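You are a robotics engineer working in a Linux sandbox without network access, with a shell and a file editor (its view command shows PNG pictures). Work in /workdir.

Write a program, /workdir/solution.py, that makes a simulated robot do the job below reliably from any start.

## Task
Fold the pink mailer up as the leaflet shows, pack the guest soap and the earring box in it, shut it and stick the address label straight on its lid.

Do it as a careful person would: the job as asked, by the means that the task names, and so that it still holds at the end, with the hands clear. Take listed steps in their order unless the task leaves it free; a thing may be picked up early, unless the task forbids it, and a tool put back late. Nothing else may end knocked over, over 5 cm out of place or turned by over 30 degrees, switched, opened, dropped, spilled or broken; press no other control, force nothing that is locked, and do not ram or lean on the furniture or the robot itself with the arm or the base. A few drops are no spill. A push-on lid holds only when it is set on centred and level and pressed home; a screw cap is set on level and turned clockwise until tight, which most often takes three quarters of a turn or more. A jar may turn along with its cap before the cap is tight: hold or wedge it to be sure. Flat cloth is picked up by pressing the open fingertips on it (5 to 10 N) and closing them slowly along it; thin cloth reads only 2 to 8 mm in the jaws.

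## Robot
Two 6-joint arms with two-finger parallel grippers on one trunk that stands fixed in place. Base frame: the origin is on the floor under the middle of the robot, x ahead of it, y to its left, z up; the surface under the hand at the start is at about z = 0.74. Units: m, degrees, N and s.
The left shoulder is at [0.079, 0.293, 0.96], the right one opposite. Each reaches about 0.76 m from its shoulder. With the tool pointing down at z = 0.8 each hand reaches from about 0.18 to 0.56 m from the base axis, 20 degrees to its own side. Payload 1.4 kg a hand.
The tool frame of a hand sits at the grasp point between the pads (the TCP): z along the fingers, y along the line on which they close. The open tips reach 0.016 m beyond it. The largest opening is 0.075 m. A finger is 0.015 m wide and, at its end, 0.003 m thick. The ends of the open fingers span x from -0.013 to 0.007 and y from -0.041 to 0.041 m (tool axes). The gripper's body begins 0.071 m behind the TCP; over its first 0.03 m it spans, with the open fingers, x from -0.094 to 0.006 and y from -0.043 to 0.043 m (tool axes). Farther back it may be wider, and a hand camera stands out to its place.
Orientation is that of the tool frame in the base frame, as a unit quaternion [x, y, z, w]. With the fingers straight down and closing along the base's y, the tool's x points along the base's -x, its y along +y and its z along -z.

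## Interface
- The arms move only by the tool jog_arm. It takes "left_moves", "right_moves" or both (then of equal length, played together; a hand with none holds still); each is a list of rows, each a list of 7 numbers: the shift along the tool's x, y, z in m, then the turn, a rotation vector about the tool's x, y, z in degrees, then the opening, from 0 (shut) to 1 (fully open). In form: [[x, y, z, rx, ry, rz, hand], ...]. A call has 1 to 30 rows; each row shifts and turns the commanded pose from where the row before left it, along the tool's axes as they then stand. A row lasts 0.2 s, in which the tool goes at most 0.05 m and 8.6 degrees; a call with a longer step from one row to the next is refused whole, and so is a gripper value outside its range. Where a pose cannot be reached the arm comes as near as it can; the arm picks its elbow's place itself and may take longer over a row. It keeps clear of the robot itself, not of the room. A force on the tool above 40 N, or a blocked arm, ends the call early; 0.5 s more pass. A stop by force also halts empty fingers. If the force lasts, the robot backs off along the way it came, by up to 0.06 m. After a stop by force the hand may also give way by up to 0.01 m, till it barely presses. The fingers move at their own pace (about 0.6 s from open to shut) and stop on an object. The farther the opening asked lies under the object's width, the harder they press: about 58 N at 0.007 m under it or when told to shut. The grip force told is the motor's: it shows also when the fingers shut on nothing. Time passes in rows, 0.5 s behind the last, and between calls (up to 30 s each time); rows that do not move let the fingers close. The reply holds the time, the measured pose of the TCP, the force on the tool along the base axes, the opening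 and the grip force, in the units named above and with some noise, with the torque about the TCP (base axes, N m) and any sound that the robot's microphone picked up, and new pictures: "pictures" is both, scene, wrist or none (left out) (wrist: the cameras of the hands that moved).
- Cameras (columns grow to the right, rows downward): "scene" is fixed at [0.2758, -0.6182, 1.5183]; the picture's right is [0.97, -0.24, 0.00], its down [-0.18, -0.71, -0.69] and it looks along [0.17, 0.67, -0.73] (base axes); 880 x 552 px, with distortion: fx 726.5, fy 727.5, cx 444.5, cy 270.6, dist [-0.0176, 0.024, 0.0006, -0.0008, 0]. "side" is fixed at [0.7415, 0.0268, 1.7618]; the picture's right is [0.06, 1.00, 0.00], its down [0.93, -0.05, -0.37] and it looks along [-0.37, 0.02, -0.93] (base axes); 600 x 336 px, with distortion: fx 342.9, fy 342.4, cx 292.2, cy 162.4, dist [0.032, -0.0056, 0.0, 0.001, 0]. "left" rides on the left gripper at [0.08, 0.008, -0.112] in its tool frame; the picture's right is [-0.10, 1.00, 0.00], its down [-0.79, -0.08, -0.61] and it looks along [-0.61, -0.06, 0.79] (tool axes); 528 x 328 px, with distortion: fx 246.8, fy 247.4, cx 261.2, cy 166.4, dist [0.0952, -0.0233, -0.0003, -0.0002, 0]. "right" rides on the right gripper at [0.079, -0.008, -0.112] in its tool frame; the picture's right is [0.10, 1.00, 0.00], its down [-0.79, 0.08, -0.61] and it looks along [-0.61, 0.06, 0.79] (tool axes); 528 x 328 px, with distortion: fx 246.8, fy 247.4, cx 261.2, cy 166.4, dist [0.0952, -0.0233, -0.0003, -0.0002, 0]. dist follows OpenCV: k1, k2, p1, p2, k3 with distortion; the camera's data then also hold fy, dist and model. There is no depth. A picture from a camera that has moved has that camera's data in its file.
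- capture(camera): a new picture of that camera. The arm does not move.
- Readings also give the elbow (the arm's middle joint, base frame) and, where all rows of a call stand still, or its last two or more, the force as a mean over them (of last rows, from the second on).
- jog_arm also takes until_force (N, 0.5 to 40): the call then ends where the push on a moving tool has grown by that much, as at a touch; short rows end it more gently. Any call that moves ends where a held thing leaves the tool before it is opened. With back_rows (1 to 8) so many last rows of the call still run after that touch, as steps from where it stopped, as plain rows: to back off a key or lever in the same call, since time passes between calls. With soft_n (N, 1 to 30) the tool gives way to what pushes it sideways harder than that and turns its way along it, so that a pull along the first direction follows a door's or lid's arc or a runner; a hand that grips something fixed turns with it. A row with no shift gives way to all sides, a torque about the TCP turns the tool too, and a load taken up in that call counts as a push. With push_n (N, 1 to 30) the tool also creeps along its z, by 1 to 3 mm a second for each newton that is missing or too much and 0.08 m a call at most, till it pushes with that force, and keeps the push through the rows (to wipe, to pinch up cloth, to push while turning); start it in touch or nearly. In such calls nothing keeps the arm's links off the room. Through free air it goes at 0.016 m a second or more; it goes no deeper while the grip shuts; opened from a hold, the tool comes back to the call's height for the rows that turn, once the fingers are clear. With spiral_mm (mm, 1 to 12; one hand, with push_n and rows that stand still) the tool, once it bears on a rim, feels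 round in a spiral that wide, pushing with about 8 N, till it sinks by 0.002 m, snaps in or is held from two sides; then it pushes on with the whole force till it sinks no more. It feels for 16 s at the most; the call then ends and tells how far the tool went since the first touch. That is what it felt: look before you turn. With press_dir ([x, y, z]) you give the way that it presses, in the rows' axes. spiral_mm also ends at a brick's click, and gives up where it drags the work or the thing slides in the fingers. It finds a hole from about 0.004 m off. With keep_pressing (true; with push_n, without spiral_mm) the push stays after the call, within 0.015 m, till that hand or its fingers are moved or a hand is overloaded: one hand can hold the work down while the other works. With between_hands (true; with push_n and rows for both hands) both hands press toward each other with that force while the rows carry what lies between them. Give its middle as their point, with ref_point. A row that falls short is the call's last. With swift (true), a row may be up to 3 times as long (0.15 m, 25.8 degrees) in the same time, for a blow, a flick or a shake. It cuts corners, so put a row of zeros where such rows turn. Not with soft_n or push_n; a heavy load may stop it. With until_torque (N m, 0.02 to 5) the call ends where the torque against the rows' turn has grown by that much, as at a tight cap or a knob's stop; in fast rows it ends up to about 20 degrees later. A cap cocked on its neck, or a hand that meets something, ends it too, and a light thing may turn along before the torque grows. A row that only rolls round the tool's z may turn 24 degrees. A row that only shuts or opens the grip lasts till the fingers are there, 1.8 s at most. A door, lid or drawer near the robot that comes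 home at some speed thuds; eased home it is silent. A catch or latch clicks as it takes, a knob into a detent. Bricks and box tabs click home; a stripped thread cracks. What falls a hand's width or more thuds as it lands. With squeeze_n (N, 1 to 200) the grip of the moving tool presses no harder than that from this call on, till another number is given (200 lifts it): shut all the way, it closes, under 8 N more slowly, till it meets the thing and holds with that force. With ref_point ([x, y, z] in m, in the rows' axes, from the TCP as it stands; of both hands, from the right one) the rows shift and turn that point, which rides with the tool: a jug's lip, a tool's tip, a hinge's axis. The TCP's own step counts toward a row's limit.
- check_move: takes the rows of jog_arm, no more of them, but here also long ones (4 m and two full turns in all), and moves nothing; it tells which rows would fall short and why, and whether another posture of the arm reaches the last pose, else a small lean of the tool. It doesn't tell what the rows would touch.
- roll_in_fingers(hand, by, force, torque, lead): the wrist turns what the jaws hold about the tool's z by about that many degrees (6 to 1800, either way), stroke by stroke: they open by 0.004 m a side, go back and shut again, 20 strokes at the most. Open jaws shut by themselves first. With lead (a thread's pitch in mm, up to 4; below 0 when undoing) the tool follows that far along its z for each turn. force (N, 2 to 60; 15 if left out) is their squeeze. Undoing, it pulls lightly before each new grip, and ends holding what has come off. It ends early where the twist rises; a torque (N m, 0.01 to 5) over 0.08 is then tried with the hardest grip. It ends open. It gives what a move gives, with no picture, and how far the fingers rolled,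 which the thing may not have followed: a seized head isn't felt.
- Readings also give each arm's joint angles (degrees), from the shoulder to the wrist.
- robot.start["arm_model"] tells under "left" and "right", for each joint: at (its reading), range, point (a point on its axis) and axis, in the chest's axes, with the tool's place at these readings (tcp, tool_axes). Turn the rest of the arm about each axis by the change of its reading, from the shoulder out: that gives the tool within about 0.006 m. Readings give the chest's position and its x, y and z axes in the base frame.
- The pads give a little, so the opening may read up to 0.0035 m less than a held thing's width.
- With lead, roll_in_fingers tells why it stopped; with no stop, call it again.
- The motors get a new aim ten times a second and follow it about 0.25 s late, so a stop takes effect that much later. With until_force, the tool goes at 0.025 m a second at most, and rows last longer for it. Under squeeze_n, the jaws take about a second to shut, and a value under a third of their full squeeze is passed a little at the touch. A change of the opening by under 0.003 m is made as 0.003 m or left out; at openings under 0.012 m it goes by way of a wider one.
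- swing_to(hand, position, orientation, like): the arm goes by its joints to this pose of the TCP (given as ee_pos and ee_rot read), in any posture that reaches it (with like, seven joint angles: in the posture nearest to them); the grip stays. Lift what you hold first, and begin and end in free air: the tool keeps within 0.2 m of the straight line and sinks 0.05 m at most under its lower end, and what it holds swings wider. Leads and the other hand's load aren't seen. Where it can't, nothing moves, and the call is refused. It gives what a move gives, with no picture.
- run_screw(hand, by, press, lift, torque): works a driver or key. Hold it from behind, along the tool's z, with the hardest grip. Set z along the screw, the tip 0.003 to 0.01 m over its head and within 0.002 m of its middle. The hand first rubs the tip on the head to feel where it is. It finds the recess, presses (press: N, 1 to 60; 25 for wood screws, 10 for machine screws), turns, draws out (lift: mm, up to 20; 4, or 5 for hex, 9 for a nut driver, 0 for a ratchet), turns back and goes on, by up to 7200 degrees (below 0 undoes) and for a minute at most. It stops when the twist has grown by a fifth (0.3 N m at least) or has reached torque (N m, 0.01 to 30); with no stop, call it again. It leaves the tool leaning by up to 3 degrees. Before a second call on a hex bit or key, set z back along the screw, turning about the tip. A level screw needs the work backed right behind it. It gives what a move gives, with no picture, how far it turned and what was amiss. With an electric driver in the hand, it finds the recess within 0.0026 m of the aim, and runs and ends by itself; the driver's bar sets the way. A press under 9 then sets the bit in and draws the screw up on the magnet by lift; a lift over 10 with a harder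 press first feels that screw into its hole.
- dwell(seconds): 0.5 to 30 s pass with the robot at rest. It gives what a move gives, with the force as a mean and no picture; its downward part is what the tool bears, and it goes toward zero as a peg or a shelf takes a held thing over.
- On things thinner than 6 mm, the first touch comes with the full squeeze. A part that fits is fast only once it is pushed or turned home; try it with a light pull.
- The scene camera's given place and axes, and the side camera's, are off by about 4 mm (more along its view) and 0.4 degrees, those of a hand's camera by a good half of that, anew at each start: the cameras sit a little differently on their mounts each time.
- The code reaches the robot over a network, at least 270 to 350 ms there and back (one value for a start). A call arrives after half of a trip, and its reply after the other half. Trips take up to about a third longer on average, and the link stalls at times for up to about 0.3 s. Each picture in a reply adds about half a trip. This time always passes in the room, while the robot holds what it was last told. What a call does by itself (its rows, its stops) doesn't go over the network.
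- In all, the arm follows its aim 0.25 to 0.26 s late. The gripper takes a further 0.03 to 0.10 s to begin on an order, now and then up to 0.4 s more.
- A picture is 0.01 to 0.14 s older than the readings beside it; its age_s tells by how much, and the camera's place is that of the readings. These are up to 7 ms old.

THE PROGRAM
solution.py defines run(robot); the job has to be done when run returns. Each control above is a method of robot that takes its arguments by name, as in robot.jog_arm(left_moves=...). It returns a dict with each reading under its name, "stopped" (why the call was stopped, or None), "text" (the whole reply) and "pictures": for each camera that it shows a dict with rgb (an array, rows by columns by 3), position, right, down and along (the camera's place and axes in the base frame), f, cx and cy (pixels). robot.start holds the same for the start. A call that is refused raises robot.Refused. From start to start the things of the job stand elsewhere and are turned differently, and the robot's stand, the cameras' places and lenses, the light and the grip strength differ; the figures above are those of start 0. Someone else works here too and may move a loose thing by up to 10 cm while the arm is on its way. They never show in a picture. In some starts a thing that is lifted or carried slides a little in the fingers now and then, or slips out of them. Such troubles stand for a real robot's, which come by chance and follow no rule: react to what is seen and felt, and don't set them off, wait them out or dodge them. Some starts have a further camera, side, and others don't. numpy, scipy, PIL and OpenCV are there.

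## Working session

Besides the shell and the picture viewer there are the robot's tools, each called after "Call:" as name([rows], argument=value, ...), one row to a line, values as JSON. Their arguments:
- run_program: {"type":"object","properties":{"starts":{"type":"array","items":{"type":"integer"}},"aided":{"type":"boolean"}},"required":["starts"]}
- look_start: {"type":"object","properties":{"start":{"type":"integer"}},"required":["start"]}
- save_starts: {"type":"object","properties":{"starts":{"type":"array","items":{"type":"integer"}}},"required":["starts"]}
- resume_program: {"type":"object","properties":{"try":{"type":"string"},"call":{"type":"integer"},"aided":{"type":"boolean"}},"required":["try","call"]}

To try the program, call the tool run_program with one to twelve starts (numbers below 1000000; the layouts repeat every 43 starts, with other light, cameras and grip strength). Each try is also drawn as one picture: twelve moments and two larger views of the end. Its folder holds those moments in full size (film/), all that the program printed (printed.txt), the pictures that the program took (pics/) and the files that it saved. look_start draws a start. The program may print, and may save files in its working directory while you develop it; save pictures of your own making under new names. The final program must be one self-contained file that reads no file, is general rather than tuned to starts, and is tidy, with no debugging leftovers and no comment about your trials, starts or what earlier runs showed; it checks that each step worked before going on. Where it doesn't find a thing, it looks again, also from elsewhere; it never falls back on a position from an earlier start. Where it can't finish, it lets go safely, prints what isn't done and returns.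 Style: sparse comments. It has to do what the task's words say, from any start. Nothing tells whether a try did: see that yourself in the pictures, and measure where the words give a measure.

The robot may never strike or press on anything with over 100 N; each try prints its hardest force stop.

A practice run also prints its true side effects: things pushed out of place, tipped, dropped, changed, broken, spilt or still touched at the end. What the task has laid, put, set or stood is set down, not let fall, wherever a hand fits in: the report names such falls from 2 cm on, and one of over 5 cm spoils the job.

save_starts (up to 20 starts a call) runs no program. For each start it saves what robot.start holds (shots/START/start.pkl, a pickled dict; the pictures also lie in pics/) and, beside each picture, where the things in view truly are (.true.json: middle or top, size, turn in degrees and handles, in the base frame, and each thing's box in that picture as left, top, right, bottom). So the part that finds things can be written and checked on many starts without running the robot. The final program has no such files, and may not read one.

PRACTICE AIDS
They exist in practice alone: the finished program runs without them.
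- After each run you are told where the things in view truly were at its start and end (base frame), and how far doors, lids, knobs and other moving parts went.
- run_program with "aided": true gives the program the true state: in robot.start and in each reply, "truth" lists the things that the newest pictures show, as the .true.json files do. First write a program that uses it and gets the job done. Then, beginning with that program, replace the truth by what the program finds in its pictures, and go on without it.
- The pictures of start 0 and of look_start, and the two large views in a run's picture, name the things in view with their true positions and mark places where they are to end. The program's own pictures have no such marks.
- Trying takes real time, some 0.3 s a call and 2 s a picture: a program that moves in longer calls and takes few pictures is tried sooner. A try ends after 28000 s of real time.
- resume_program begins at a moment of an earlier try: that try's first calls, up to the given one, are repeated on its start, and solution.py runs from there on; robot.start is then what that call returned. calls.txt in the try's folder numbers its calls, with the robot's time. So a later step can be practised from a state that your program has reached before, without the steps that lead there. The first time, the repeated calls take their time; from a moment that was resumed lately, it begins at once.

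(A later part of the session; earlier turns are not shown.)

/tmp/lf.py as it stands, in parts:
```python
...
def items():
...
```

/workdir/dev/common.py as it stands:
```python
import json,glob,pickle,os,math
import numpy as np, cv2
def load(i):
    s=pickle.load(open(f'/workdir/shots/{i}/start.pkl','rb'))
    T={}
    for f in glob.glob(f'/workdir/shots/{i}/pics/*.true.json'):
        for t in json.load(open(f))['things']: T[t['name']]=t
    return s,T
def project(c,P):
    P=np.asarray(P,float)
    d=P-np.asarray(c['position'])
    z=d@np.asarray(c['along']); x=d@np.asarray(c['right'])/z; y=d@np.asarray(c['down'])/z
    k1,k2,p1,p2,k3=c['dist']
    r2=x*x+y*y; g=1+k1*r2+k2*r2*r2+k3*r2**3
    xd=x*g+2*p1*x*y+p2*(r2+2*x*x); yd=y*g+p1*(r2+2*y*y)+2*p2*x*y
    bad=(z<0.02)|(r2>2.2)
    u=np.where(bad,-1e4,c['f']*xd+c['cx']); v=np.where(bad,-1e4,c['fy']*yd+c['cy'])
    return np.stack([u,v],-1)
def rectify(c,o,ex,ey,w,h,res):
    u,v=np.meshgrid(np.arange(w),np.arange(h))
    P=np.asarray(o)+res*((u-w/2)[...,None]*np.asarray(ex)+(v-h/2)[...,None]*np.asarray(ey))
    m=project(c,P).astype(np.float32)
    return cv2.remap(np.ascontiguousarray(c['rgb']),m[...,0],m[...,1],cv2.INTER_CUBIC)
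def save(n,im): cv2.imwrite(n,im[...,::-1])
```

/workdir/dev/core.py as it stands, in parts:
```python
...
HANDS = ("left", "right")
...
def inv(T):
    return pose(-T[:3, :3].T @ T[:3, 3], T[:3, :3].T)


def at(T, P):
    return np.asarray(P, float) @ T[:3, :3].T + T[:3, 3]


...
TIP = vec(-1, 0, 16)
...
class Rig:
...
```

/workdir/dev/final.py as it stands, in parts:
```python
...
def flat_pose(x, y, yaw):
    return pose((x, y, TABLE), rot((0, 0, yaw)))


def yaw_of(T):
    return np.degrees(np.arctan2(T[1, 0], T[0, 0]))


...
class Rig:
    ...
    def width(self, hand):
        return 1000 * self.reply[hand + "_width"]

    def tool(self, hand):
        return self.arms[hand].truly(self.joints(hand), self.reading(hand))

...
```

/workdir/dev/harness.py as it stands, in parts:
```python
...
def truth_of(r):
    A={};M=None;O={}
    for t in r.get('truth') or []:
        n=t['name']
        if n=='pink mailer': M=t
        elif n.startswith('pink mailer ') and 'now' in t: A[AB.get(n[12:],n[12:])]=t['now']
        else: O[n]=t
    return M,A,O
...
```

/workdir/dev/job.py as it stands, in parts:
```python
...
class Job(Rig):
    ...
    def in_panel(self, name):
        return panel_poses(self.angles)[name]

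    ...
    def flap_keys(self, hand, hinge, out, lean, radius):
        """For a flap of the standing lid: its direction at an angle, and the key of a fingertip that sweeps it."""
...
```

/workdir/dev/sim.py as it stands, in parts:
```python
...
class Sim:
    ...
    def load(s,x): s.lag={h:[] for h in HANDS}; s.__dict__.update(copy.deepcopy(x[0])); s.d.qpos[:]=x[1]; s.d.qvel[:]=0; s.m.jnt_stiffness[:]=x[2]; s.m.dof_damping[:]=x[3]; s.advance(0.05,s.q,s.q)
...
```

```bash
cd /workdir && cat dev/harness.py | cut -c1-260
```

```text
"dev only: logging proxy, offline stand-in, clearance model"
import sys,os,time,pickle,glob,traceback; sys.path.insert(0,'/workdir/dev')
from core import *
import common
np.set_printoptions(suppress=True,precision=1,linewidth=220)
AB={'front wall':'front','back wall':'back','lid':'lid','tuck flap':'tuck'}
for h in HANDS:
    for a,b in (('front ear','front ear'),('back ear','back ear'),('lid wing','wing'),('outer wall','wall'),('wall top','top'),('inner wall','inner')): AB[f'{h} {a}']=f'{h} {b}'
short=lambda n:(''.join(w[0] for w in n.split()).upper()+('g' if 'wing' in n else '')) if ' ' in n else n[0].upper()
def startno():
    m=re.search(r'start(\d+)',os.getcwd()); return int(m.group(1)) if m else 20
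def truth_of(r):
    A={};M=None;O={}
    for t in r.get('truth') or []:
        n=t['name']
        if n=='pink mailer': M=t
        elif n.startswith('pink mailer ') and 'now' in t: A[AB.get(n[12:],n[12:])]=t['now']
        else: O[n]=t
    return M,A,O
def capsules(arm,q,gap):
    T,P,ax=arm.chain(q); C=[]; g=gap/2
    t=lambda *p:at(T,p)
    for s in (1,-1):
        C+=[('tip',t(-1,s*(g+2),12),t(-8,s*(g+4),-12),4),('finger',t(-8,s*(g+5),-15),t(-15,s*(g+10),-62),13),('finger',t(-18,s*(g+4),-15),t(-62,s*(g+8),-66),10)]
        C+=[('body',t(-16,s*24,-93),t(-72,s*24,-93),24)]
    C+=[('cam',t(80,0,-112),t(88,0,-124),20),('stalk',t(0,0,-125),t(80,0,-122),8),('motor',t(-43,0,-115),P[5],33),('j5',P[5],P[4],36),('j4',P[4],P[3],38),('fore',P[3],P[2],36),('upper',P[2],P[1],40)]
    return C
def segd(a,b,c,d):
    s=np.linspace(0,1,12)[:,None]; P=a+(b-a)*s; e=d-c; u=np.clip((P-c)@e/(e@e+1e-9),0,1); return np.linalg.norm(P-c-u[:,None]*e,axis=1).min()
def clearance(arms,q,gap):
    L,R=[capsules(arms[h],q[h],gap[h]) for h in HANDS]
    A,B=[np.array([[c[1],c[2]] for c in C]) for C in (L,R)]; ra,rb=[np.array([c[3] for c in C]) for C in (L,R)]
    P=A[:,None,:1]+(A[:,None,1:]-A[:,None,:1])*np.linspace(0,1,12)[:,None]; c=B[None,:,:1]; e=B[None,:,1:]-c
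    u=np.clip(((P-c)*e).sum(-1,keepdims=True)/((e*e).sum(-1,keepdims=True)+1e-9),0,1); D=np.linalg.norm(P-c-u*e,axis=-1).min(-1)-ra[:,None]-rb
    lk=np.array([c[0] in('j4','j5','fore','motor') for c in L]); D=D-10*(lk[:,None]&lk)
    i,k=np.unravel_index(D.argmin(),D.shape); best=(round(D[i,k]),L[i][0],R[k][0])
    for h in HANDS: best=min(best,(round(arms[h].room(q[h]))+25,h,'BASE'))
    return best
def room_gap(arms,q,gap,j):
    best=(999,'','')
    if getattr(j,'feeder',None) is None or any(f.name=='take_label' for f in traceback.extract_stack()): return best
    for h in HANDS:
        for n,a,b,r in capsules(arms[h],q[h],gap[h]):
            if h=='left' and n in('upper','fore'): continue
            P=a+(b-a)*np.linspace(0,1,8)[:,None]; Fp=at(inv(j.feeder),P); L=at(inv(j.leaflet),P)
            d=np.linalg.norm(np.maximum(abs(Fp-(0,41,0))-(60,68,75),0),axis=1).min()-r
            best=min(best,(round(d)+12,h+n,'FEEDER'))
            d=np.linalg.norm(np.maximum(np.c_[abs(L[:,0])-200,(0.35*L[:,2]-L[:,1])/1.06,L[:,2]-290],0),axis=1).min()-r
            best=min(best,(round(d)+12,h+n,'LEAF'))
    return best
class Proxy:
    def __init__(s,robot,n0=0):
        s.rb=robot; s.start=robot.start; s.Refused=robot.Refused; s.n=n0; s.log=[]; s.f=open('log.txt','w'); s.job=None; s.t0=time.time(); s.M=None; s.A={}; s.O=truth_of(robot.start)[2]; s.seen={}; s.last=robot.start; s.states={}; s.fresh={}; s.force=False; s.
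        s.log.append(dict(robot.start,n=n0,tag='start',M=None))
    def say(s,*a): print(*a,file=s.f,flush=True)
    def __getattr__(s,name):
        def call(**k):
            s.snap()
            strip=s.force and name=='jog_arm' and k.get('pictures')=='none'
            if strip: k['pictures']='wrist'
            r=getattr(s.rb,name)(**k); s.n+=1
            if name!='capture': s.fresh={}
            s.fresh.update({t['name']:t for t in r.get('truth') or []})
            s.note(name,r,k); r=dict(r); r['pictures']={} if strip else dict(r.get('pictures') or {}); return r
        return call
    def snap(s):
        j=s.job
        if j is not None:
            try: s.states[s.n]=pickle.dumps({k:v for k,v in j.__dict__.items() if k not in('robot','reply')})
            except Exception as e: pass
    def note(s,name,r,k):
        st=[f for f in traceback.extract_stack() if not f.filename.endswith('harness.py') and f.name not in('play','move','<module>','run','<lambda>','view','_run_code','_run_module_code','run_path','_run_module_as_main')]
        tag=f'{st[-1].name}:{st[-1].lineno}' if st else ''
        if 'left_ee_pos' in r: s.last=r
        M,A,O=truth_of(r); s.A.update(A); j=s.job; out=[f"{s.n} {s.last['clock']:.0f}s {tag}"]; Mj=getattr(j,'M',None)
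        if j is not None and Mj is not None and name!='capture':
            keep=j.reply; j.reply=s.last
            for h in HANDS:
                if h+'_moves' in k or name!='jog_arm':
                    out.append(f"{h[0]}{at(inv(Mj)@j.tool(h),TIP)} F{np.round(Mj[:3,:3].T@np.array(s.last[h+'_contact_force'])).astype(int)} w{j.width(h):.1f}")
            j.reply=keep
        if M is not None and Mj is not None:
            d=inv(Mj)@flat_pose(1000*M['centre'][0],1000*M['centre'][1],M['yaw']); out.append(f"M({d[0,3]:.0f},{d[1,3]:.0f},{yaw_of(d):.0f}"+(f",t{M['tilt']})" if M['tilt'] else ')'))
        s.O.update(O)
        for n,t in O.items():
            if n in('guest soap','earring box','address label','label feeder') and Mj is not None:
                d=inv(Mj)@getattr(j,'bias',np.eye(4))@pose(1000*np.array(t['centre']),rot(Z*t['yaw'])); w=f"{n.split()[-1]}({d[0,3]:.0f},{d[1,3]:.0f},{d[2,3]:.0f},{yaw_of(d):.0f},t{t['tilt']})"
                key=(tuple(np.round(t['centre'],3)),round(t['yaw']),t['tilt'])
                if s.seen.setdefault(n,key)!=key: out.append(w); s.seen[n]=key
        out.append(' '.join(f"{short(n)}={v:.0f}" for n,v in sorted(A.items())))
        if r.get('stopped'): out.append('STOP '+r['stopped'][11:75])
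        for key,v in r.items():
            if 'reach' in key or 'heard' in key or 'sound' in key or 'hits' in key or 'microphone' in key: out.append(f'!! {key[:22]}: {str(v)[:150]}')
        s.say(*out); s.log.append(dict({**s.last,'pictures':{}},**r,n=s.n,tag=tag,M=Mj,wall=time.time()-s.t0,kw=k,A=dict(s.A)))
    def close(s):
        s.snap(); s.say('wall',round(time.time()-s.t0)); pickle.dump(s.log,open('log.pkl','wb')); pickle.dump(s.states,open('states.pkl','wb')); pickle.dump(s.sights,open('sights.pkl','wb'))
def runjob(robot,cls,script,resume=None):
    p=Proxy(robot,resume[1] if resume else 0)
    if resume:
        j=cls.__new__(cls); j.__dict__.update(pickle.loads(pickle.load(open(f'/workdir/runs/{resume[0]}/states.pkl','rb'))[resume[1]])); j.robot=p; j.reply=robot.start
        if 'left_ee_pos' not in j.reply: j.reply=p.last=[e for e in pickle.load(open(f'/workdir/runs/{resume[0]}/log.pkl','rb')) if e['n']==resume[1]][0]
    else: j=cls(p)
    p.job=j
    if isinstance(robot,Fake): robot.proxy=p
    try: script(j)
    except Exception:
        p.say(traceback.format_exc()[-900:])
        if isinstance(robot,Fake): traceback.print_exc()
    p.close()
class Fake:
    "arms follow the rows exactly; reports reach and arm-arm clearance"
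    class Refused(Exception): pass
    worst=(999,); warn=24
    def __init__(s,start,resume=None):
        st,T=common.load(start%43); s.start=dict(st); s.pics=st['pictures']; rig=Rig(s); s.arms=rig.arms; s.T=dict(rig.aim); s.n=0
        if resume:
            s.start=dict([e for e in pickle.load(open(f'/workdir/runs/{resume[0]}/log.pkl','rb')) if e['n']==resume[1]][0]); s.n=resume[1]
            S=pickle.loads(pickle.load(open(f'/workdir/runs/{resume[0]}/states.pkl','rb'))[resume[1]]); s.T=dict(S['aim']); s.arms=S['arms']
        s.r={k:v for k,v in s.start.items() if k.startswith(HANDS) and 'reach' not in k}; s.r.update(clock=0,pictures={},stopped=None); s.trace=[]
    def jog_arm(s,**k):
        r=dict(s.r); s.n+=1; n=max(len(k.get(h+'_moves',[])) for h in HANDS); q={h:np.array(r[h+'_joint angles'])[Arm.JOINTS] for h in HANDS}; worst=(999,); assert 0<n<=30
        for i in range(n):
            for h in HANDS:
                if h+'_moves' not in k: continue
                row=np.array(k[h+'_moves'][i]); assert np.linalg.norm(row[:3])<=0.05 and (np.linalg.norm(row[3:6])<=8.6),row
                s.T[h]=s.T[h]@nudge(row[:6]*[1000,1000,1000,1,1,1]); r[h+'_width']=row[6]*0.075
                try: q[h]=s.arms[h].joints_for(s.T[h],q[h],-0.3) if not s.arms[h].error.any() else s.arms[h].solve(s.T[h],q[h])
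                except Unreachable: print('SHORT',s.n,i,h,q[h])
            gap={h:r[h+'_width']*1000 for h in HANDS}; worst=min(worst,clearance(s.arms,q,gap)+(i,),room_gap(s.arms,q,gap,getattr(getattr(s,'proxy',None),'job',None))+(i,)); s.trace.append((s.n,dict(q),gap))
        s.worst=min(s.worst,worst)
        if worst[0]<s.warn: print("call",getattr(getattr(s,"proxy",None),"n",s.n-1)+1,'clearance',worst)
        for h in HANDS: r[h+'_joint angles']=np.insert(q[h],2,0); r[h+'_ee_pos']=s.T[h][:3,3]/1000; r[h+'_ee_rot']=Rotation.from_matrix(s.T[h][:3,:3]).as_quat()
        r['clock']+=0.2*n+0.9; s.r=r; return r
    def capture(s,camera): return {'pictures':{camera:s.pics.get(camera,s.pics['scene'])}}
    def dwell(s,seconds): return s.r
    def swing_to(s,**k): return s.r
```

```bash
cd /workdir && sed -n 560,945p dev/core.py | awk 'NR>130'
```

```text
        mask = np.zeros((2 * half + 1,) * 2, np.uint8)
        R = rot((0, 0, yaw))[:2, :2]
        for shape in shapes:
            cv2.fillPoly(mask, [np.round(16 * (np.array(shape) @ R.T / cell + half)).astype(np.int32)], 1, shift=4)
        ring = cv2.dilate(mask, np.ones((int(2 * border / cell) | 1,) * 2, np.uint8))
        score = cv2.matchTemplate(padded, 2.0 * mask.astype(np.float32) - ring, cv2.TM_CCORR) / ring.sum()
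        j, i = np.unravel_index(score.argmax(), score.shape)
        if score[j, i] > best[0]:
            best = (score[j, i], flat_pose(*grid[j, i, :2], yaw))
    return best


def find_block(views, kind, size, base, centre, half, yaws=range(0, 180, 10)):
    """The score and pose of a block of that kind and size, standing at height base within half of centre."""
    grid, shape = table_grid(centre, half + 50, 4, base), rectangle(size[0] / 2, size[1] / 2)
    seen = np.array([evidence(view, kind, grid, size[2]) for view in views])
    seen = np.clip((seen + 0.5 * (seen > 0)).sum(0), -1, 1)
    seen[(grid[..., 0] > FAR) | (grid[..., 0] < NEAR)] = -1
    score, P = match(seen, grid, [shape], yaws, 10)
    corners = [(x, y, base + z) for x, y in shape for z in (0, size[2])]
    views = [(view, view.marks(kind)) for view in views if np.nan_to_num(view.sample(view.marks(kind), view.project(at(P, [Z * (base + size[2])])))) > 0]

    def overlap(P):
        total = 0
        for view, marks in views:
            outline = cv2.convexHull(np.round(16 * view.project(at(P, corners))).astype(np.int32))
            total += marks[cv2.fillConvexPoly(np.zeros(marks.shape, np.uint8), outline, 1, shift=4) > 0].sum()
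        return total

    return score, climb(overlap, P, (3, 1.5, 0.7), 1.5)


def table_edge(views):
    """The x of the table's near edge."""
    grid = table_grid((540, 0), 420, 5, 0)[:, :73]
    wood, card = (np.array([evidence(view, kind, grid) for view in views]) for kind in ("wood", "card"))
    votes = (np.where(wood > 0, 1, 0.6 * wood) * (card < 0) - 0.04).sum((0, 1))
    return grid[0, np.cumsum(votes).argmin(), 0]


def match_blank(view, grid, yaws):
    return match(evidence(view, "card", grid), grid, [panel[3] for panel in PANELS.values()], yaws)


# ---------------------------------------------------------------- moving

def facing(point, body):
    """Tool axes with the fingers along point and the gripper's body, opposite its camera, toward body."""
    z = unit(point)
    x = unit(z * (z @ body) - body)
    return np.c_[x, np.cross(z, x), z]


def leaning(*tilts):
    """The fingers' direction: down, tilted by each (direction, angle)."""
    return unit(sum((np.asarray(d) * sin(a) / cos(a) for d, a in tilts), -Z))


def placed(M, p, R, tip=TIP):
    return M @ pose(np.asarray(p, float) - R @ tip, R)


class Rig:
    def __init__(self, robot):
        self.robot = robot
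        self.reply = robot.start
        axes = Rotation.from_matrix(np.array(self.reply["chest axes"]).T).as_matrix()
        chest = pose(1000 * np.array(self.reply["chest position"]), axes)
        self.arms = {h: Arm(self.reply["arm_model"][h], chest) for h in HANDS}
        self.aim = {h: self.reading(h) for h in HANDS}
        self.gap = {h: OPEN for h in HANDS}
        self.adrift = set()
        self.clicks = 0
        self.tints = {}
        self.floor = dict.fromkeys(HANDS, 0.0)

    def reading(self, hand):
        return pose(1000 * np.array(self.reply[hand + "_ee_pos"]),
                    Rotation.from_quat(self.reply[hand + "_ee_rot"]).as_matrix())

    def joints(self, hand):
        return np.array(self.reply[hand + "_joint angles"], float)[Arm.JOINTS]

    def width(self, hand):
        return 1000 * self.reply[hand + "_width"]

    def tool(self, hand):
        return self.arms[hand].truly(self.joints(hand), self.reading(hand))

    def command(self, hand, T, force=(0, 0, 0), tip=TIP, moment=(0, 0, 0)):
        arm = self.arms[hand]
        q = arm.joints_near(T, self.joints(hand), tip)
        lead = arm.strain(q, force, tip, moment)
        while abs(lead).max() > 0.5 and arm.room(q + lead) < 3:
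            lead *= 0.85
        return arm.forward(q + lead)

    def reaches(self, hand, *poses, room=5, margin=3):
        arm = self.arms[hand]
        try:
            for T in poses:
                q = arm.joints_for(T, margin=margin)
                arm.solve(pose(8 * unit(T[:3, 3] - arm.points[1])) @ T, q)
                if arm.room(q) < room or q[2] > 148:
                    return False
        except Unreachable:
            return False
        return True

    def balls(self, hand, T):
        return self.arms[hand].hull(self.arms[hand].joints_near(T, self.arms[hand].guess(T), TIP))

    def apart(self, left, right):
        """The clearance between the arms with their tools at these poses."""
        (a, ra), (b, rb) = self.balls("left", left), self.balls("right", right)
        return (np.linalg.norm(a[:, None] - b, axis=2) - ra[:, None] - rb).min()

    def eased(self, hand, T, most=40):
        """T, with the fingers leaning away from or toward the shoulder as far as is needed to reach it."""
        tip = at(T, TIP)
        outward = unit((tip - self.arms[hand].points[0]) * (1, 1, 0))
        for lean in sorted(range(-most, most + 1, 4), key=lambda a: abs(a - 1)):
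            leant = about(tip, np.cross(outward, Z) * lean) @ T
            if self.reaches(hand, leant):
                return leant
        raise Unreachable("a place is out of reach")

    def plumb(self, hand, T):
        """T, eased so that the tip is under the wrist, where a drag on it neither lifts it nor digs it in."""
        arm, T = self.arms[hand], self.eased(hand, T)
        tip = at(T, TIP)
        link, outward = tip - arm.chain(arm.solve(T))[1][3], unit((tip - arm.points[0]) * (1, 1, 0))
        return self.eased(hand, about(tip, np.cross(Z, outward) * np.degrees(np.arctan2(link @ outward, -link[2]))) @ T)

    def play(self, paths, gaps=None, rest=0, pictures="none", load=None, **options):
        """Runs rows of commanded poses. With a load named, they end where it leaves the fingers."""
        gaps = gaps or {}
        paths = {h: list(paths.get(h) or [self.aim[h]]) for h in HANDS if h in paths or h in gaps}
        count = max(len(p) for p in [*paths.values(), *map(np.atleast_1d, gaps.values())]) + rest
        pad = lambda items: list(items) + [items[-1]] * (count - len(items))
        paths = {h: pad(p) for h, p in paths.items()}
        gaps = {h: pad(np.atleast_1d(gaps.get(h, self.gap[h]))) for h in paths}
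        done = 0
        while done < count:
            part, rows = {}, {}
            for h, path in paths.items():
                part[h] = [self.aim[h]]
                for T in path[done:done + 30]:
                    d = offset(inv(part[h][-1]) @ T)
                    share = min(1, 49 / (np.linalg.norm(d[:3]) + 1e-9), 8.5 / (np.linalg.norm(d[3:]) + 1e-9))
                    part[h].append(part[h][-1] @ nudge(share * d))
                steps = [offset(inv(a) @ b) / (1000, 1000, 1000, 1, 1, 1) for a, b in zip(part[h], part[h][1:])]
                rows[h + "_moves"] = [[*map(float, s), float(np.clip(g / OPEN, 0, 1))]
                                      for s, g in zip(steps, gaps[h][done:])]
            row = min(count - done, 30)
            try:
                self.reply = self.robot.jog_arm(**rows, pictures=pictures if done + row == count else "none", **options)
            except self.robot.Refused as refusal:
                raise Blocked(str(refusal))
            self.clicks += "click" in str(self.reply.get("heard", ""))
            why = self.reply["stopped"] or "".join(str(v) for k, v in self.reply.items() if "out of reach" in k)
            named = re.search(r"row (\d+)", why)
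            row = min(row, int(named.group(1))) if named else row
            done += row
            for h in paths:
                self.gap[h] = gaps[h][done - 1]
                self.aim[h] = self.reading(h) if why else part[h][row]
            if why:
                self.adrift |= set(HANDS)
                if "left the tool" not in why:
                    raise Blocked(why)
                if load:
                    raise Trouble(f"the {load} slipped out of the fingers")

    def settle(self):
        """After a stop the commanded pose is known only roughly; a swing in free air sets it anew."""
        for hand in sorted(self.adrift):
            T = self.aim[hand]
            try:
                self.reply = self.robot.swing_to(
                    hand=hand, position=list(T[:3, 3] / 1000), like=list(self.reply[hand + "_joint angles"]),
                    orientation=list(Rotation.from_matrix(T[:3, :3]).as_quat()))
            except self.robot.Refused:
                continue
            self.adrift.discard(hand)

    def line(self, hand, commands, step=35.0, turn=8.0, start=None):
        path, last = [], self.aim[hand] if start is None else start
        for T in commands:
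            d = offset(inv(last) @ T)
            n = max(1, int(np.ceil(max(np.linalg.norm(d[:3]) / step, np.linalg.norm(d[3:]) / turn) - 1e-6)))
            path += [blend(last, T, (i + 1) / n) for i in range(n)]
            last = T
        return path

    def route(self, hand, poses, step=35.0, turn=8.0, start=None):
        return self.line(hand, [self.command(hand, T) for T in poses], step, turn, start)

    def swing(self, hand, T, start=None):
        """Rows to T on which the tool goes straight and the wrist rolls the way that its range allows."""
        arm = self.arms[hand]
        start = self.aim[hand] if start is None else start
        a, b = arm.solve(start, self.joints(hand)), arm.joints_for(T)
        end = arm.forward(b)
        for n in range(1, 80):
            d = offset(inv(start) @ end)
            if n < max(np.linalg.norm(d[:3]) / 45, np.linalg.norm(d[3:]) / 8.3):
                continue
            path = [start] + [arm.forward(a + (b - a) * (i + 1) / n) for i in range(n)]
            for i, P in enumerate(path[1:]):
                P[2, 3] = max(P[2, 3], start[2, 3] + (end[2, 3] - start[2, 3]) * (i + 1) / n - 3)
            steps = np.array([offset(inv(p) @ q) for p, q in zip(path, path[1:])])
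            if np.linalg.norm(steps[:, :3], axis=1).max() < 48 and np.linalg.norm(steps[:, 3:], axis=1).max() < 8.5:
                return path[1:]
        raise Unreachable("no way to a pose")

    def rise(self, hand, height, step=30.0):
        lack = height - at(self.tool(hand), TIP)[2]
        if lack < 8:
            return []
        try:
            return self.route(hand, [self.eased(hand, pose(Z * lack) @ self.tool(hand))], step)
        except Unreachable:
            return self.line(hand, [pose(Z * lack) @ self.reading(hand)], step)

    def cross(self, hand, T, height, step=30.0, start=None):
        """Rows across at a clear height and down to T."""
        above = self.eased(hand, pose(Z * max(0, height - at(T, TIP)[2])) @ T)
        path = self.swing(hand, above, start)
        return path if np.allclose(above, T) else path + self.route(hand, [T], step, start=path[-1])

    def view(self, camera):
        pictures = self.reply.setdefault("pictures", {})
        if camera not in pictures:
            pictures[camera] = self.robot.capture(camera=camera)["pictures"][camera]
        return View(pictures[camera], self.tints.get(camera, CARD_TINT))

    def balance(self, camera, M):
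        """Learns a camera's tint from the blank at M and the table round it."""
        view, colours = self.look(camera), []
        for kind, beyond, shade in (("card", -15, 0), ("wood", 15, vec(-0.04, 0.08, -0.26))):
            u = view.project(at(M, OUTLINE[:, 0] + beyond * OUTLINE[:, 2]))
            u = u[(view.sample(view.colour(kind), u) > 0) & (view.sample(view.rgb[..., 0].astype(float), u) < 238)]
            colours += list(np.stack([view.sample(view.log[..., i], u) for i in range(3)], 1) - shade)
        if len(colours) > 30:
            self.tints[camera] = self.tints.get(camera, CARD_TINT) + np.median(colours - np.mean(colours, 1)[:, None], 0)

    def look(self, camera):
        """A picture with its camera's true place."""
        view = self.view(camera)
        if camera in HANDS:
            view.T = self.camera(camera, view)
        return view

    def camera(self, hand, view):
        return self.arms[hand].truly(self.joints(hand), view.T) @ self.arms[hand].mount
```

```bash
cd /workdir && cat > /tmp/wg.py <<'EOF'
import sys,pickle,glob; sys.path.insert(0,'/workdir/dev')
from harness import *
import job,first
for d in sorted(glob.glob('/workdir/runs/'+sys.argv[1]+'*')):
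    L=pickle.load(open(d+'/log.pkl','rb')); S=pickle.load(open(d+'/states.pkl','rb'))
    idx=[i for i,e in enumerate(L) if e['tag'].startswith('fold_wing')]
    if not idx: continue
    print(d.split('/')[-1])
    for i in range(idx[0]-1,min(idx[0]+int(sys.argv[2]),len(L))):
        e=L[i]
        if 'look' in e['tag']: continue
        st=pickle.loads(S[e['n']]); bias=st['bias']; t=truth_of(e)[0]
        if t is None: continue
        Mt=bias@flat_pose(1000*t['centre'][0],1000*t['centre'][1],t['yaw'])
        r=Rig.__new__(Rig); r.arms=st['arms']; r.reply=e
        dd=inv(e['M'])@Mt
        print('  ',e['n'],e['tag'][:14].ljust(14),'box',np.round([*dd[:2,3],yaw_of(dd)]).astype(int),*[f"{h[0]}{np.round(at(inv(Mt)@r.tool(h),TIP)).astype(int)} w{r.width(h):.0f}" for h in HANDS],{k[0]+k[-4:]:round(v) for k,v in e['A'].items() if 'wing' in k or k in('lid','tuck')}, 't',t['tilt'])
EOF
python3 /tmp/wg.py 061_start20[1-5] 9 | cut -c1-200
```

```text
061_start201
   186 fold_wing:765  box [-2  3 -1] l[-61  47 113] w2 r[ 63  41 112] w47 {'ttuck': 61, 'llid': 1, 'lwing': 1, 'rwing': 121} t 0
   187 fold_wing:767  box [-5  0 -2] l[-61  48 113] w2 r[ 56  47 109] w5 {'ttuck': 61, 'llid': 1, 'lwing': 1, 'rwing': 172} t 0
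   188 leave:720      box [-8  2 -3] l[-142   41  157] w44 r[ 57  47 110] w5 {'ttuck': 61, 'llid': 1, 'lwing': 1, 'rwing': 172} t 0
   191 fold_wing:765  box [-9  3 -2] l[-55  41 113] w48 r[ 58  46 110] w5 {'ttuck': 61, 'llid': 1, 'lwing': 133, 'rwing': 172} t 0
   192 fold_wing:767  box [-6  1 -1] l[-48  45 111] w6 r[ 56  46 110] w5 {'ttuck': 61, 'llid': 1, 'lwing': 172, 'rwing': 172} t 0
   193 leave:720      box [-1  4  2] l[-48  45 111] w6 r[153  25 115] w53 {'ttuck': 61, 'llid': 1, 'lwing': 172, 'rwing': 103} t 0
061_start202
   159 fold_wing:765  box [1 3 0] l[-63  47 107] w2 r[ 60  38 111] w48 {'llid': 2, 'rwing': 125, 'ttuck': 64, 'lwing': 1} t 0
   160 fold_wing:767  box [-3  2 -1] l[-62  47 107] w2 r[ 54  44 109] w5 {'llid': 2, 'rwing': 172, 'ttuck': 64, 'lwing': 1} t 0
   161 leave:720      box [-8  4 -3] l[-140   38  151] w43 r[ 55  44 109] w5 {'llid': 2, 'rwing': 172, 'ttuck': 64, 'lwing': -2} t 0
   164 fold_wing:765  box [-6  1 -3] l[-126   87  122] w0 r[ 56  45 109] w5 {'llid': 1, 'rwing': 172, 'ttuck': 64, 'lwing': -34} t 0
   165 fold_wing:765  box [ -7 -38   5] l[-50 103 108] w47 r[ 59  53 109] w5 {'llid': -2, 'rwing': 172, 'ttuck': 64, 'lwing': -140} t 0
   166 fold_wing:767  box [ -6 -24   2] l[-48  82 103] w0 r[ 56  50 110] w5 {'llid': -1, 'rwing': 172, 'ttuck': 64, 'lwing': -140} t 0
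   167 leave:720      box [ -9 -10   0] l[-141   38  108] w52 r[ 56  48 112] w5 {'llid': 2, 'rwing': 172, 'ttuck': 64, 'lwing': -81} t 1
061_start203
   226 fold_wing:765  box [-1  2  0] l[-63  49 113] w2 r[ 63  47 105] w48 {'lwing': 1, 'llid': 2, 'ttuck': 63, 'rwing': 126} t 0
   227 fold_wing:767  box [-4  2 -1] l[-62  48 113] w2 r[ 57  49 103] w5 {'lwing': 1, 'llid': 2, 'ttuck': 63, 'rwing': 172} t 0
   228 leave:720      box [-9  2 -2] l[-138   39  157] w44 r[ 59  49 103] w5 {'lwing': 1, 'llid': 2, 'ttuck': 63, 'rwing': 172} t 0
   231 fold_wing:765  box [-13   7  -3] l[-50  35 115] w48 r[ 60  48 104] w5 {'lwing': 50, 'llid': 2, 'ttuck': 63, 'rwing': 172} t 1
   232 fold_wing:767  box [-6  5 -1] l[-53  45 113] w3 r[ 57  47 103] w5 {'lwing': 8, 'llid': 3, 'ttuck': 60, 'rwing': 172} t 0
   233 leave:720      box [-11   3  -2] l[-144   21  115] w52 r[ 59  48 103] w5 {'lwing': 23, 'llid': 1, 'ttuck': 60, 'rwing': 172} t 0
   234 fold_wing:765  box [-12   6  -2] l[-49  35 118] w48 r[ 58  47 105] w5 {'lwing': 46, 'llid': 1, 'ttuck': 60, 'rwing': 172} t 1
061_start204
   173 fold_wing:765  box [1 4 1] l[-63  49 111] w2 r[ 63  39 108] w48 {'rwing': 126, 'llid': 0, 'lwing': 1, 'ttuck': 64} t 1
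   174 fold_wing:767  box [-4 -1  0] l[-61  50 110] w2 r[ 57  46 105] w5 {'rwing': 172, 'llid': 1, 'lwing': 1, 'ttuck': 64} t 0
   175 leave:720      box [-8  3 -3] l[-141   37  153] w43 r[ 57  46 105] w5 {'rwing': 172, 'llid': 1, 'lwing': 0, 'ttuck': 64} t 0
   178 fold_wing:765  box [-10  10  -5] l[-55  30 111] w48 r[ 58  45 108] w5 {'rwing': 172, 'llid': 0, 'lwing': 125, 'ttuck': 64} t 1
   179 fold_wing:767  box [-6  1 -1] l[-49  48 108] w7 r[ 57  45 106] w5 {'rwing': 172, 'llid': 0, 'lwing': 172, 'ttuck': 61} t 0
   180 leave:720      box [0 3 2] l[-50  48 108] w6 r[153  25 112] w50 {'rwing': 103, 'llid': 0, 'lwing': 172, 'ttuck': 58} t 1
061_start205
   196 fold_wing:765  box [ 0 -1  1] l[-62  47 107] w2 r[ 64  42 110] w48 {'rwing': 130, 'lwing': 1, 'llid': 3, 'ttuck': 62} t 0
   197 fold_wing:767  box [-3  1  0] l[-62  46 107] w2 r[ 56  41 106] w5 {'rwing': 172, 'lwing': 1, 'llid': 4, 'ttuck': 62} t 0
   198 leave:720      box [-9  5 -2] l[-140   32  153] w44 r[ 58  41 106] w5 {'rwing': 172, 'lwing': 0, 'llid': 4, 'ttuck': 62} t 0
   201 fold_wing:765  box [-10  12  -4] l[-54  24 106] w49 r[ 58  40 109] w5 {'rwing': 172, 'lwing': 116, 'llid': 3, 'ttuck': 62} t 1
   202 fold_wing:767  box [-7 13 -6] l[-52  26 104] w48 r[ 55  42 107] w5 {'rwing': 172, 'lwing': 120, 'llid': 5, 'ttuck': 62} t 0
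   203 leave:720      box [-1 12 -8] l[-54  25 107] w48 r[150  43 110] w53 {'rwing': 103, 'lwing': 120, 'llid': 4, 'ttuck': 62} t 2
```

```bash
cd /workdir && cat /tmp/tk2.py; python3 /tmp/tk2.py 061 | cut -c1-220
```

```text
import sys,pickle,glob; sys.path.insert(0,'/workdir/dev')
from first import *
for d in sorted(sum((glob.glob(f'/workdir/runs/{a}*') for a in sys.argv[1:]),[])):
    L=pickle.load(open(f'{d}/log.pkl','rb')); S=pickle.load(open(f'{d}/states.pkl','rb'))
    out=[]
    for e in L:
        if not e['tag'].startswith('fold_tuck') or not e.get('truth') or 'right_moves' not in e.get('kw',{}): continue
        t,A,O=truth_of(e); st=pickle.loads(S[e['n']]); j=Job.__new__(Job); j.__dict__.update(st); j.reply=e
        M=st.get('bias',np.eye(4))@true_state(t,{})[0] if t else j.M; A=e['A']; f=at(inv(M)@j.tool('right'),TIP); P=panel_poses({'back':A['back'],'lid':A['lid'],'tuck':0}); Fi=inv(P['tuck']); ft=at(Fi,f)
        arm=j.arms['right']; aim=at(Fi@inv(M)@arm.truly(arm.solve(j.aim['right'],j.joints('right')),j.aim['right']),TIP)
        if ft[1]-212>60: out.append(f"=>T{A['tuck']:.0f}\n   "); continue
        out.append(f"[L{A['lid']+A['back']-90:.0f}/{j.lid_angle():.0f} T{A['tuck']:.0f} {ft[2]:.0f},{ft[1]-212:.0f} a{aim[2]:.0f}]")
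    if out: print(d[-12:],'\n   ',' '.join(out).rstrip())
061_start201 
    [L3/-0 T43 23,28 a48] [L2/-0 T78 33,14 a43] [L1/-0 T114 42,-9 a38] =>T61
061_start202 
    [L3/3 T64 37,26 a54] [L2/3 T95 50,5 a50] [L1/3 T121 38,-11 a32] =>T64
061_start203 
    [L4/1 T26 12,22 a46] [L4/1 T28 13,24 a46] [L4/1 T27 7,13 a35] [L4/1 T32 1,-0 a29] =>T14
    [L2/0 T32 13,22 a45] [L2/0 T39 17,23 a46] [L2/0 T30 6,12 a36] [L2/0 T34 2,2 a31] =>T18
    [L2/-2 T39 16,24 a40] [L2/-2 T31 8,14 a35] [L2/-2 T33 2,2 a31] =>T19
    [L2/-1 T43 17,23 a41] [L2/-1 T45 12,14 a37] [L2/-1 T34 2,2 a33] =>T22
    [L1/-1 T50 20,22 a41] [L1/-1 T76 20,11 a37] [L1/-1 T119 37,-13 a35] =>T63
061_start204 
    [L3/-0 T31 17,26 a47] [L2/-0 T29 10,16 a37] [L2/-0 T34 4,2 a32] =>T15
    [L2/-0 T46 24,26 a45] [L2/-0 T85 33,10 a39] [L0/-0 T120 38,-12 a31] =>T64
061_start205 
    [L4/2 T29 19,28 a49] [L3/2 T30 12,17 a39] [L3/2 T34 7,4 a35] =>T15
    [L4/3 T49 27,26 a49] [L4/3 T82 33,11 a43] [L3/3 T117 42,-11 a39] =>T62
061_start206 
    [L3/0 T26 16,25 a48] [L3/0 T38 23,26 a52] [L2/0 T73 27,14 a41] [L1/0 T117 46,-13 a40] =>T63
061_start207 
    [L2/0 T28 13,26 a46] [L3/0 T55 26,23 a50] [L2/0 T86 33,9 a41] [L1/0 T119 39,-13 a36] =>T63
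061_start208 
    [L4/0 T29 13,26 a45] [L3/0 T71 35,22 a49] [L2/0 T95 45,4 a43] [L1/0 T122 36,-14 a28] =>T65
061_start209 
    [L4/3 T29 16,25 a49] [L4/3 T57 28,23 a51] [L2/3 T94 41,4 a45] [L1/3 T122 39,-15 a34] =>T65
061_start210 
    [L4/1 T39 23,28 a53] [L3/1 T71 28,16 a44] [L1/1 T116 47,-12 a44] =>T62
061_start211 
    [L4/2 T57 32,23 a52] [L2/2 T89 44,7 a47] [L1/2 T118 40,-13 a34] =>T63
061_start212 
    [L4/0 T31 17,27 a49] [L3/0 T29 10,18 a40] [L3/0 T34 5,4 a35] =>T14
    [L3/1 T45 24,26 a48] [L3/1 T81 31,12 a42] [L2/1 T118 40,-11 a37] =>T62
```

```bash
cd /workdir && python3 dev/show.py 061_start208 | sed 's/soap([^)]*) //; s/box([^)]*) //' | tail -42 | cut -c1-240
```

```text
254 804s take_label:1327 r[321 63 84] F[-1 3 -4] w0 M(-0,8,-0) label(354,69,84,-26,t3) 
255 806s take_label:1329 r[325 64 101] F[0 0 -1] w0 M(-0,8,-0) label(356,70,92,-27,t21) 
256 808s take_label:1332 r[324 59 130] F[2 -3 2] w0 M(-0,8,-0) label(356,62,119,-30,t23) 
257 812s lay_label:1340 r[-5 -20 123] F[0 0 2] w0 M(-0,8,-0) label(23,-4,107,-4,t30) T=88
258 814s watch:249 l[-201 -91 191] F[1 -4 -3] w75 r[-6 -19 122] F[1 0 2] w0 M(-0,8,-0) label(23,-4,106,-4,t30) !! left hand out of reach: row 5 (row 5: the arm would meet the other arm; short by 0.029 m and 6 degrees) 
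TROUBLE row 5 (row 5: the arm would meet the other arm; short by 0.029 m and 6.0 degrees) ['apply_la
259 815s retreat:299 r[16 -3 125] F[-6 1 -1] w0 M(-0,8,-0) label(47,14,110,-3,t30) !! left hand out of reach: row 1 (row 1: the arm would meet the other arm; short by 0.029 m and 7 degrees) 
260 819s retreat:299 M(-0,8,-0) label(194,-46,164,5,t91) 
261 820s settle:869 l[-171 -92 196] F[-1 1 0] w0 r[188 -45 198] F[0 3 0] w0 M(-0,8,-0) label(193,-46,164,5,t91) 
262 821s settle:869 l[-171 -92 196] F[-1 2 1] w0 r[190 -54 194] F[-1 4 1] w0 M(-0,8,-0) label(196,-54,160,4,t92)  | seeF 0.73 0.2s [-1 -4  0] RT:81/95 RI:99/84
265 826s lay_label:1340 r[62 10 151] F[5 -2 0] w0 M(-0,9,-0) label(90,21,133,-2,t50) !! right hand out of reac: row 11 (row 11: the arm would meet the other arm; short by 0.022 m and 7 degrees) 
TROUBLE row 11 (row 11: the arm would meet the other arm; short by 0.022 m and 7.0 degrees) ['apply_
266 829s retreat:299 M(-0,9,-0) label(194,-50,160,6,t89) 
267 830s settle:869 l[-171 -92 196] F[0 1 1] w0 r[186 -51 194] F[-1 4 0] w0 M(-0,9,-0) 
268 831s settle:869 l[-171 -92 196] F[-1 0 0] w0 r[188 -49 195] F[0 -4 -1] w0 M(-0,9,-0) label(193,-48,161,8,t88)  | seeF 0.72 0.2s [ 0 -3  0] RT:81/95 RI:99/84
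271 835s lay_label:1340 r[61 11 152] F[4 -2 0] w0 M(-1,8,-0) label(91,22,134,-3,t51) !! right hand out of reac: row 11 (row 11: the arm would meet the other arm; short by 0.023 m and 7 degrees) 
TROUBLE row 11 (row 11: the arm would meet the other arm; short by 0.023 m and 7.0 degrees) ['apply_
272 838s retreat:299 M(-1,8,-0) label(194,-50,158,7,t89) 
273 840s settle:869 l[-171 -92 196] F[-1 2 1] w0 r[188 -50 193] F[-2 3 1] w0 M(-1,8,-0) 
274 840s settle:869 l[-171 -93 196] F[0 2 0] w0 r[188 -49 195] F[0 -4 -1] w0 M(-1,8,-0) label(194,-48,160,8,t88)  | seeF 0.72 0.2s [ 0 -3  0] RT:81/95 RI:99/84
TROUBLE apply label failed: row 11 (row 11: the arm would meet the other arm; short by 0.023 m and 7
## FAILED label
277 843s retreat:299 M(-1,8,-0)  | seeF 0.73 0.1s [-1 -3  0] RT:81/95 RI:99/84
278 846s lay_label:1340 r[64 10 154] F[6 -3 0] w0 M(-1,8,-0) label(93,21,135,-3,t51) !! right hand out of reac: row 11 (row 11: the arm would meet the other arm; short by 0.025 m and 8 degrees) 
TROUBLE row 11 (row 11: the arm would meet the other arm; short by 0.025 m and 8.0 degrees) ['apply_
279 850s retreat:299 M(-1,8,-0) label(196,-46,158,7,t89) 
280 851s settle:869 l[-171 -93 195] F[-1 -1 0] w0 r[190 -47 195] F[-1 5 1] w0 M(-1,8,-0) label(196,-46,159,7,t89) 
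281 852s settle:869 l[-171 -93 195] F[-2 -1 0] w0 r[188 -48 196] F[1 -3 -2] w0 M(-1,8,-0) label(195,-48,160,7,t89)  | seeF 0.72 0.2s [-1 -3  0] RT:81/95 RI:99/84
284 856s lay_label:1340 r[62 11 153] F[1 0 2] w0 M(-1,8,-0) label(93,23,135,-3,t51) !! right hand out of reac: row 11 (row 11: the arm would meet the other arm; short by 0.024 m and 8 degrees) 
TROUBLE row 11 (row 11: the arm would meet the other arm; short by 0.024 m and 8.0 degrees) ['apply_
285 859s retreat:299 M(-1,8,-0) label(194,-50,157,7,t89) 
286 860s settle:869 l[-171 -92 195] F[0 0 0] w0 r[188 -50 194] F[-2 1 0] w0 M(-1,8,-0) 
287 862s settle:869 l[-171 -92 195] F[-1 -1 1] w0 r[188 -49 195] F[0 -4 -2] w0 M(-1,8,-0) label(194,-48,158,8,t88)  | seeF 0.73 0.2s [-1 -3  0] RT:81/95 RI:99/84
290 866s lay_label:1340 r[63 10 153] F[5 -3 0] w0 M(-1,8,-0) label(93,21,135,-3,t50) !! right hand out of reac: row 11 (row 11: the arm would meet the other arm; short by 0.024 m and 8 degrees) 
TROUBLE row 11 (row 11: the arm would meet the other arm; short by 0.024 m and 8.0 degrees) ['apply_
291 869s retreat:299 M(-1,8,-0) label(195,-46,154,7,t89) 
292 870s settle:869 l[-171 -92 195] F[1 0 0] w0 r[188 -47 192] F[-2 1 0] w0 M(-1,8,-0) label(195,-47,154,7,t89) 
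293 871s settle:869 l[-171 -92 195] F[0 -1 1] w0 r[188 -49 195] F[1 -4 -2] w0 M(-1,8,-0) label(195,-48,158,8,t88)  | seeF 0.72 0.2s [-1 -3  0] RT:81/95 RI:99/84
TROUBLE apply label failed: row 11 (row 11: the arm would meet the other arm; short by 0.024 m and 8
## FAILED label
296 874s retreat:299 M(-1,8,-0) 
wall 1314
```

```bash
cd /workdir && cat > /tmp/tk3.py <<'EOF'
import sys,pickle,glob; sys.path.insert(0,'/workdir/dev')
from first import *
for d in sorted(sum((glob.glob(f'/workdir/runs/{a}*') for a in sys.argv[1:]),[])):
    L=pickle.load(open(f'{d}/log.pkl','rb')); S=pickle.load(open(f'{d}/states.pkl','rb'))
    out=[]
    for e in L:
        if e['tag']!='fold_tuck:744': continue
        st=pickle.loads(S[e['n']]); j=Job.__new__(Job); j.__dict__.update(st); j.reply=e
        along,key=j.flap_keys('right',(30,212.1),Y,55,37); p,R,_=key(88); F=j.in_panel('lid')
        f=at(inv(j.M)@j.tool('right'),TIP); h=at(inv(j.M)@j.tool('left'),TIP); hp=at(F,(-64,154,1.5))
        out.append(f"T{e['A']['tuck']:.0f} lag {(p-f)@along(90):.0f}-{(hp-h)@along(90):.0f}={(p-f-hp+h)@along(90):.0f} |")
    if out: print(d[-12:],*out)
EOF
python3 /tmp/tk3.py 061; python3 dev/show.py 061_start208 245-256 | sed 's/soap([^)]*) //; s/box([^)]*) //' | cut -c1-200; grep '^##' runs/061_start208/log.txt
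```

```text
061_start201 T78 lag 5-4=1 |
061_start202 T95 lag -5-6=-11 |
061_start203 T27 lag 23-2=21 | T30 lag 25-0=25 | T31 lag 24--0=24 | T45 lag 21-1=20 | T76 lag 13-1=12 |
061_start204 T29 lag 22-3=20 | T85 lag 2-2=-1 |
061_start205 T30 lag 22-2=20 | T82 lag 5-4=1 |
061_start206 T73 lag 8-5=4 |
061_start207 T86 lag 3-3=1 |
061_start208 T95 lag -7-3=-10 |
061_start209 T94 lag -1-4=-6 |
061_start210 T71 lag 11-7=5 |
061_start211 T89 lag -2-5=-7 |
061_start212 T29 lag 24-4=20 | T81 lag 6-4=2 |
== 061_start208

245 758s press_lid:872 l[-53 -36 61] F[1 2 10] w0 r[52 -39 62] F[-1 3 12] w0 M(-0,7,-0) 
246 780s press_lid:873 l[-53 -37 61] F[0 1 10] w0 r[52 -39 62] F[-1 1 13] w0 M(-0,7,-0) 
247 782s press_lid:876 l[-51 -34 117] F[0 0 -3] w0 r[50 -37 118] F[1 1 -2] w0 M(-0,7,-0) 
248 784s retreat:299 l[-168 -92 195] F[0 2 -1] w0 M(-0,7,-0)  | seeF 0.72 0.4s [-2 -3  1] RT:81/95 RI:99/84
## shut 784s [435.9  -0.3] -97
249 790s take_label:1312 l[-322 -122 168] F[0 4 1] w75 r[355 54 139] F[0 -5 0] w0 M(-0,8,-0)  | find label 0.87 [3 0 0]
250 795s take_label:1320 r[303 33 74] F[1 -3 3] w24 M(-0,8,-0) 
251 797s take_label:1321 r[327 55 76] F[0 -2 3] w24 M(-0,8,-0) 
252 799s take_label:1324 r[325 58 76] F[1 -2 2] w24 M(-0,8,-0) 
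253 801s take_label:1326 r[324 58 76] F[0 -1 1] w0 M(-0,8,-0) label(357,63,77,-28,t0) 
254 804s take_label:1327 r[321 63 84] F[-1 3 -4] w0 M(-0,8,-0) label(354,69,84,-26,t3) 
255 806s take_label:1329 r[325 64 101] F[0 0 -1] w0 M(-0,8,-0) label(356,70,92,-27,t21) 
256 808s take_label:1332 r[324 59 130] F[2 -3 2] w0 M(-0,8,-0) label(356,62,119,-30,t23) 
## prepare 26s [522. -53.] 89 267.0 [744.5  42.3]
## arrange 177s [407.9   5.8] -86 [402.  10.]
## make_creases 393s [407.1  12.8] -91
## make_walls 501s [400.6   8.1] -94
## fill 566s [404.6   8.1] -95
## shut 784s [435.9  -0.3] -97
## FAILED label
## FAILED label
```

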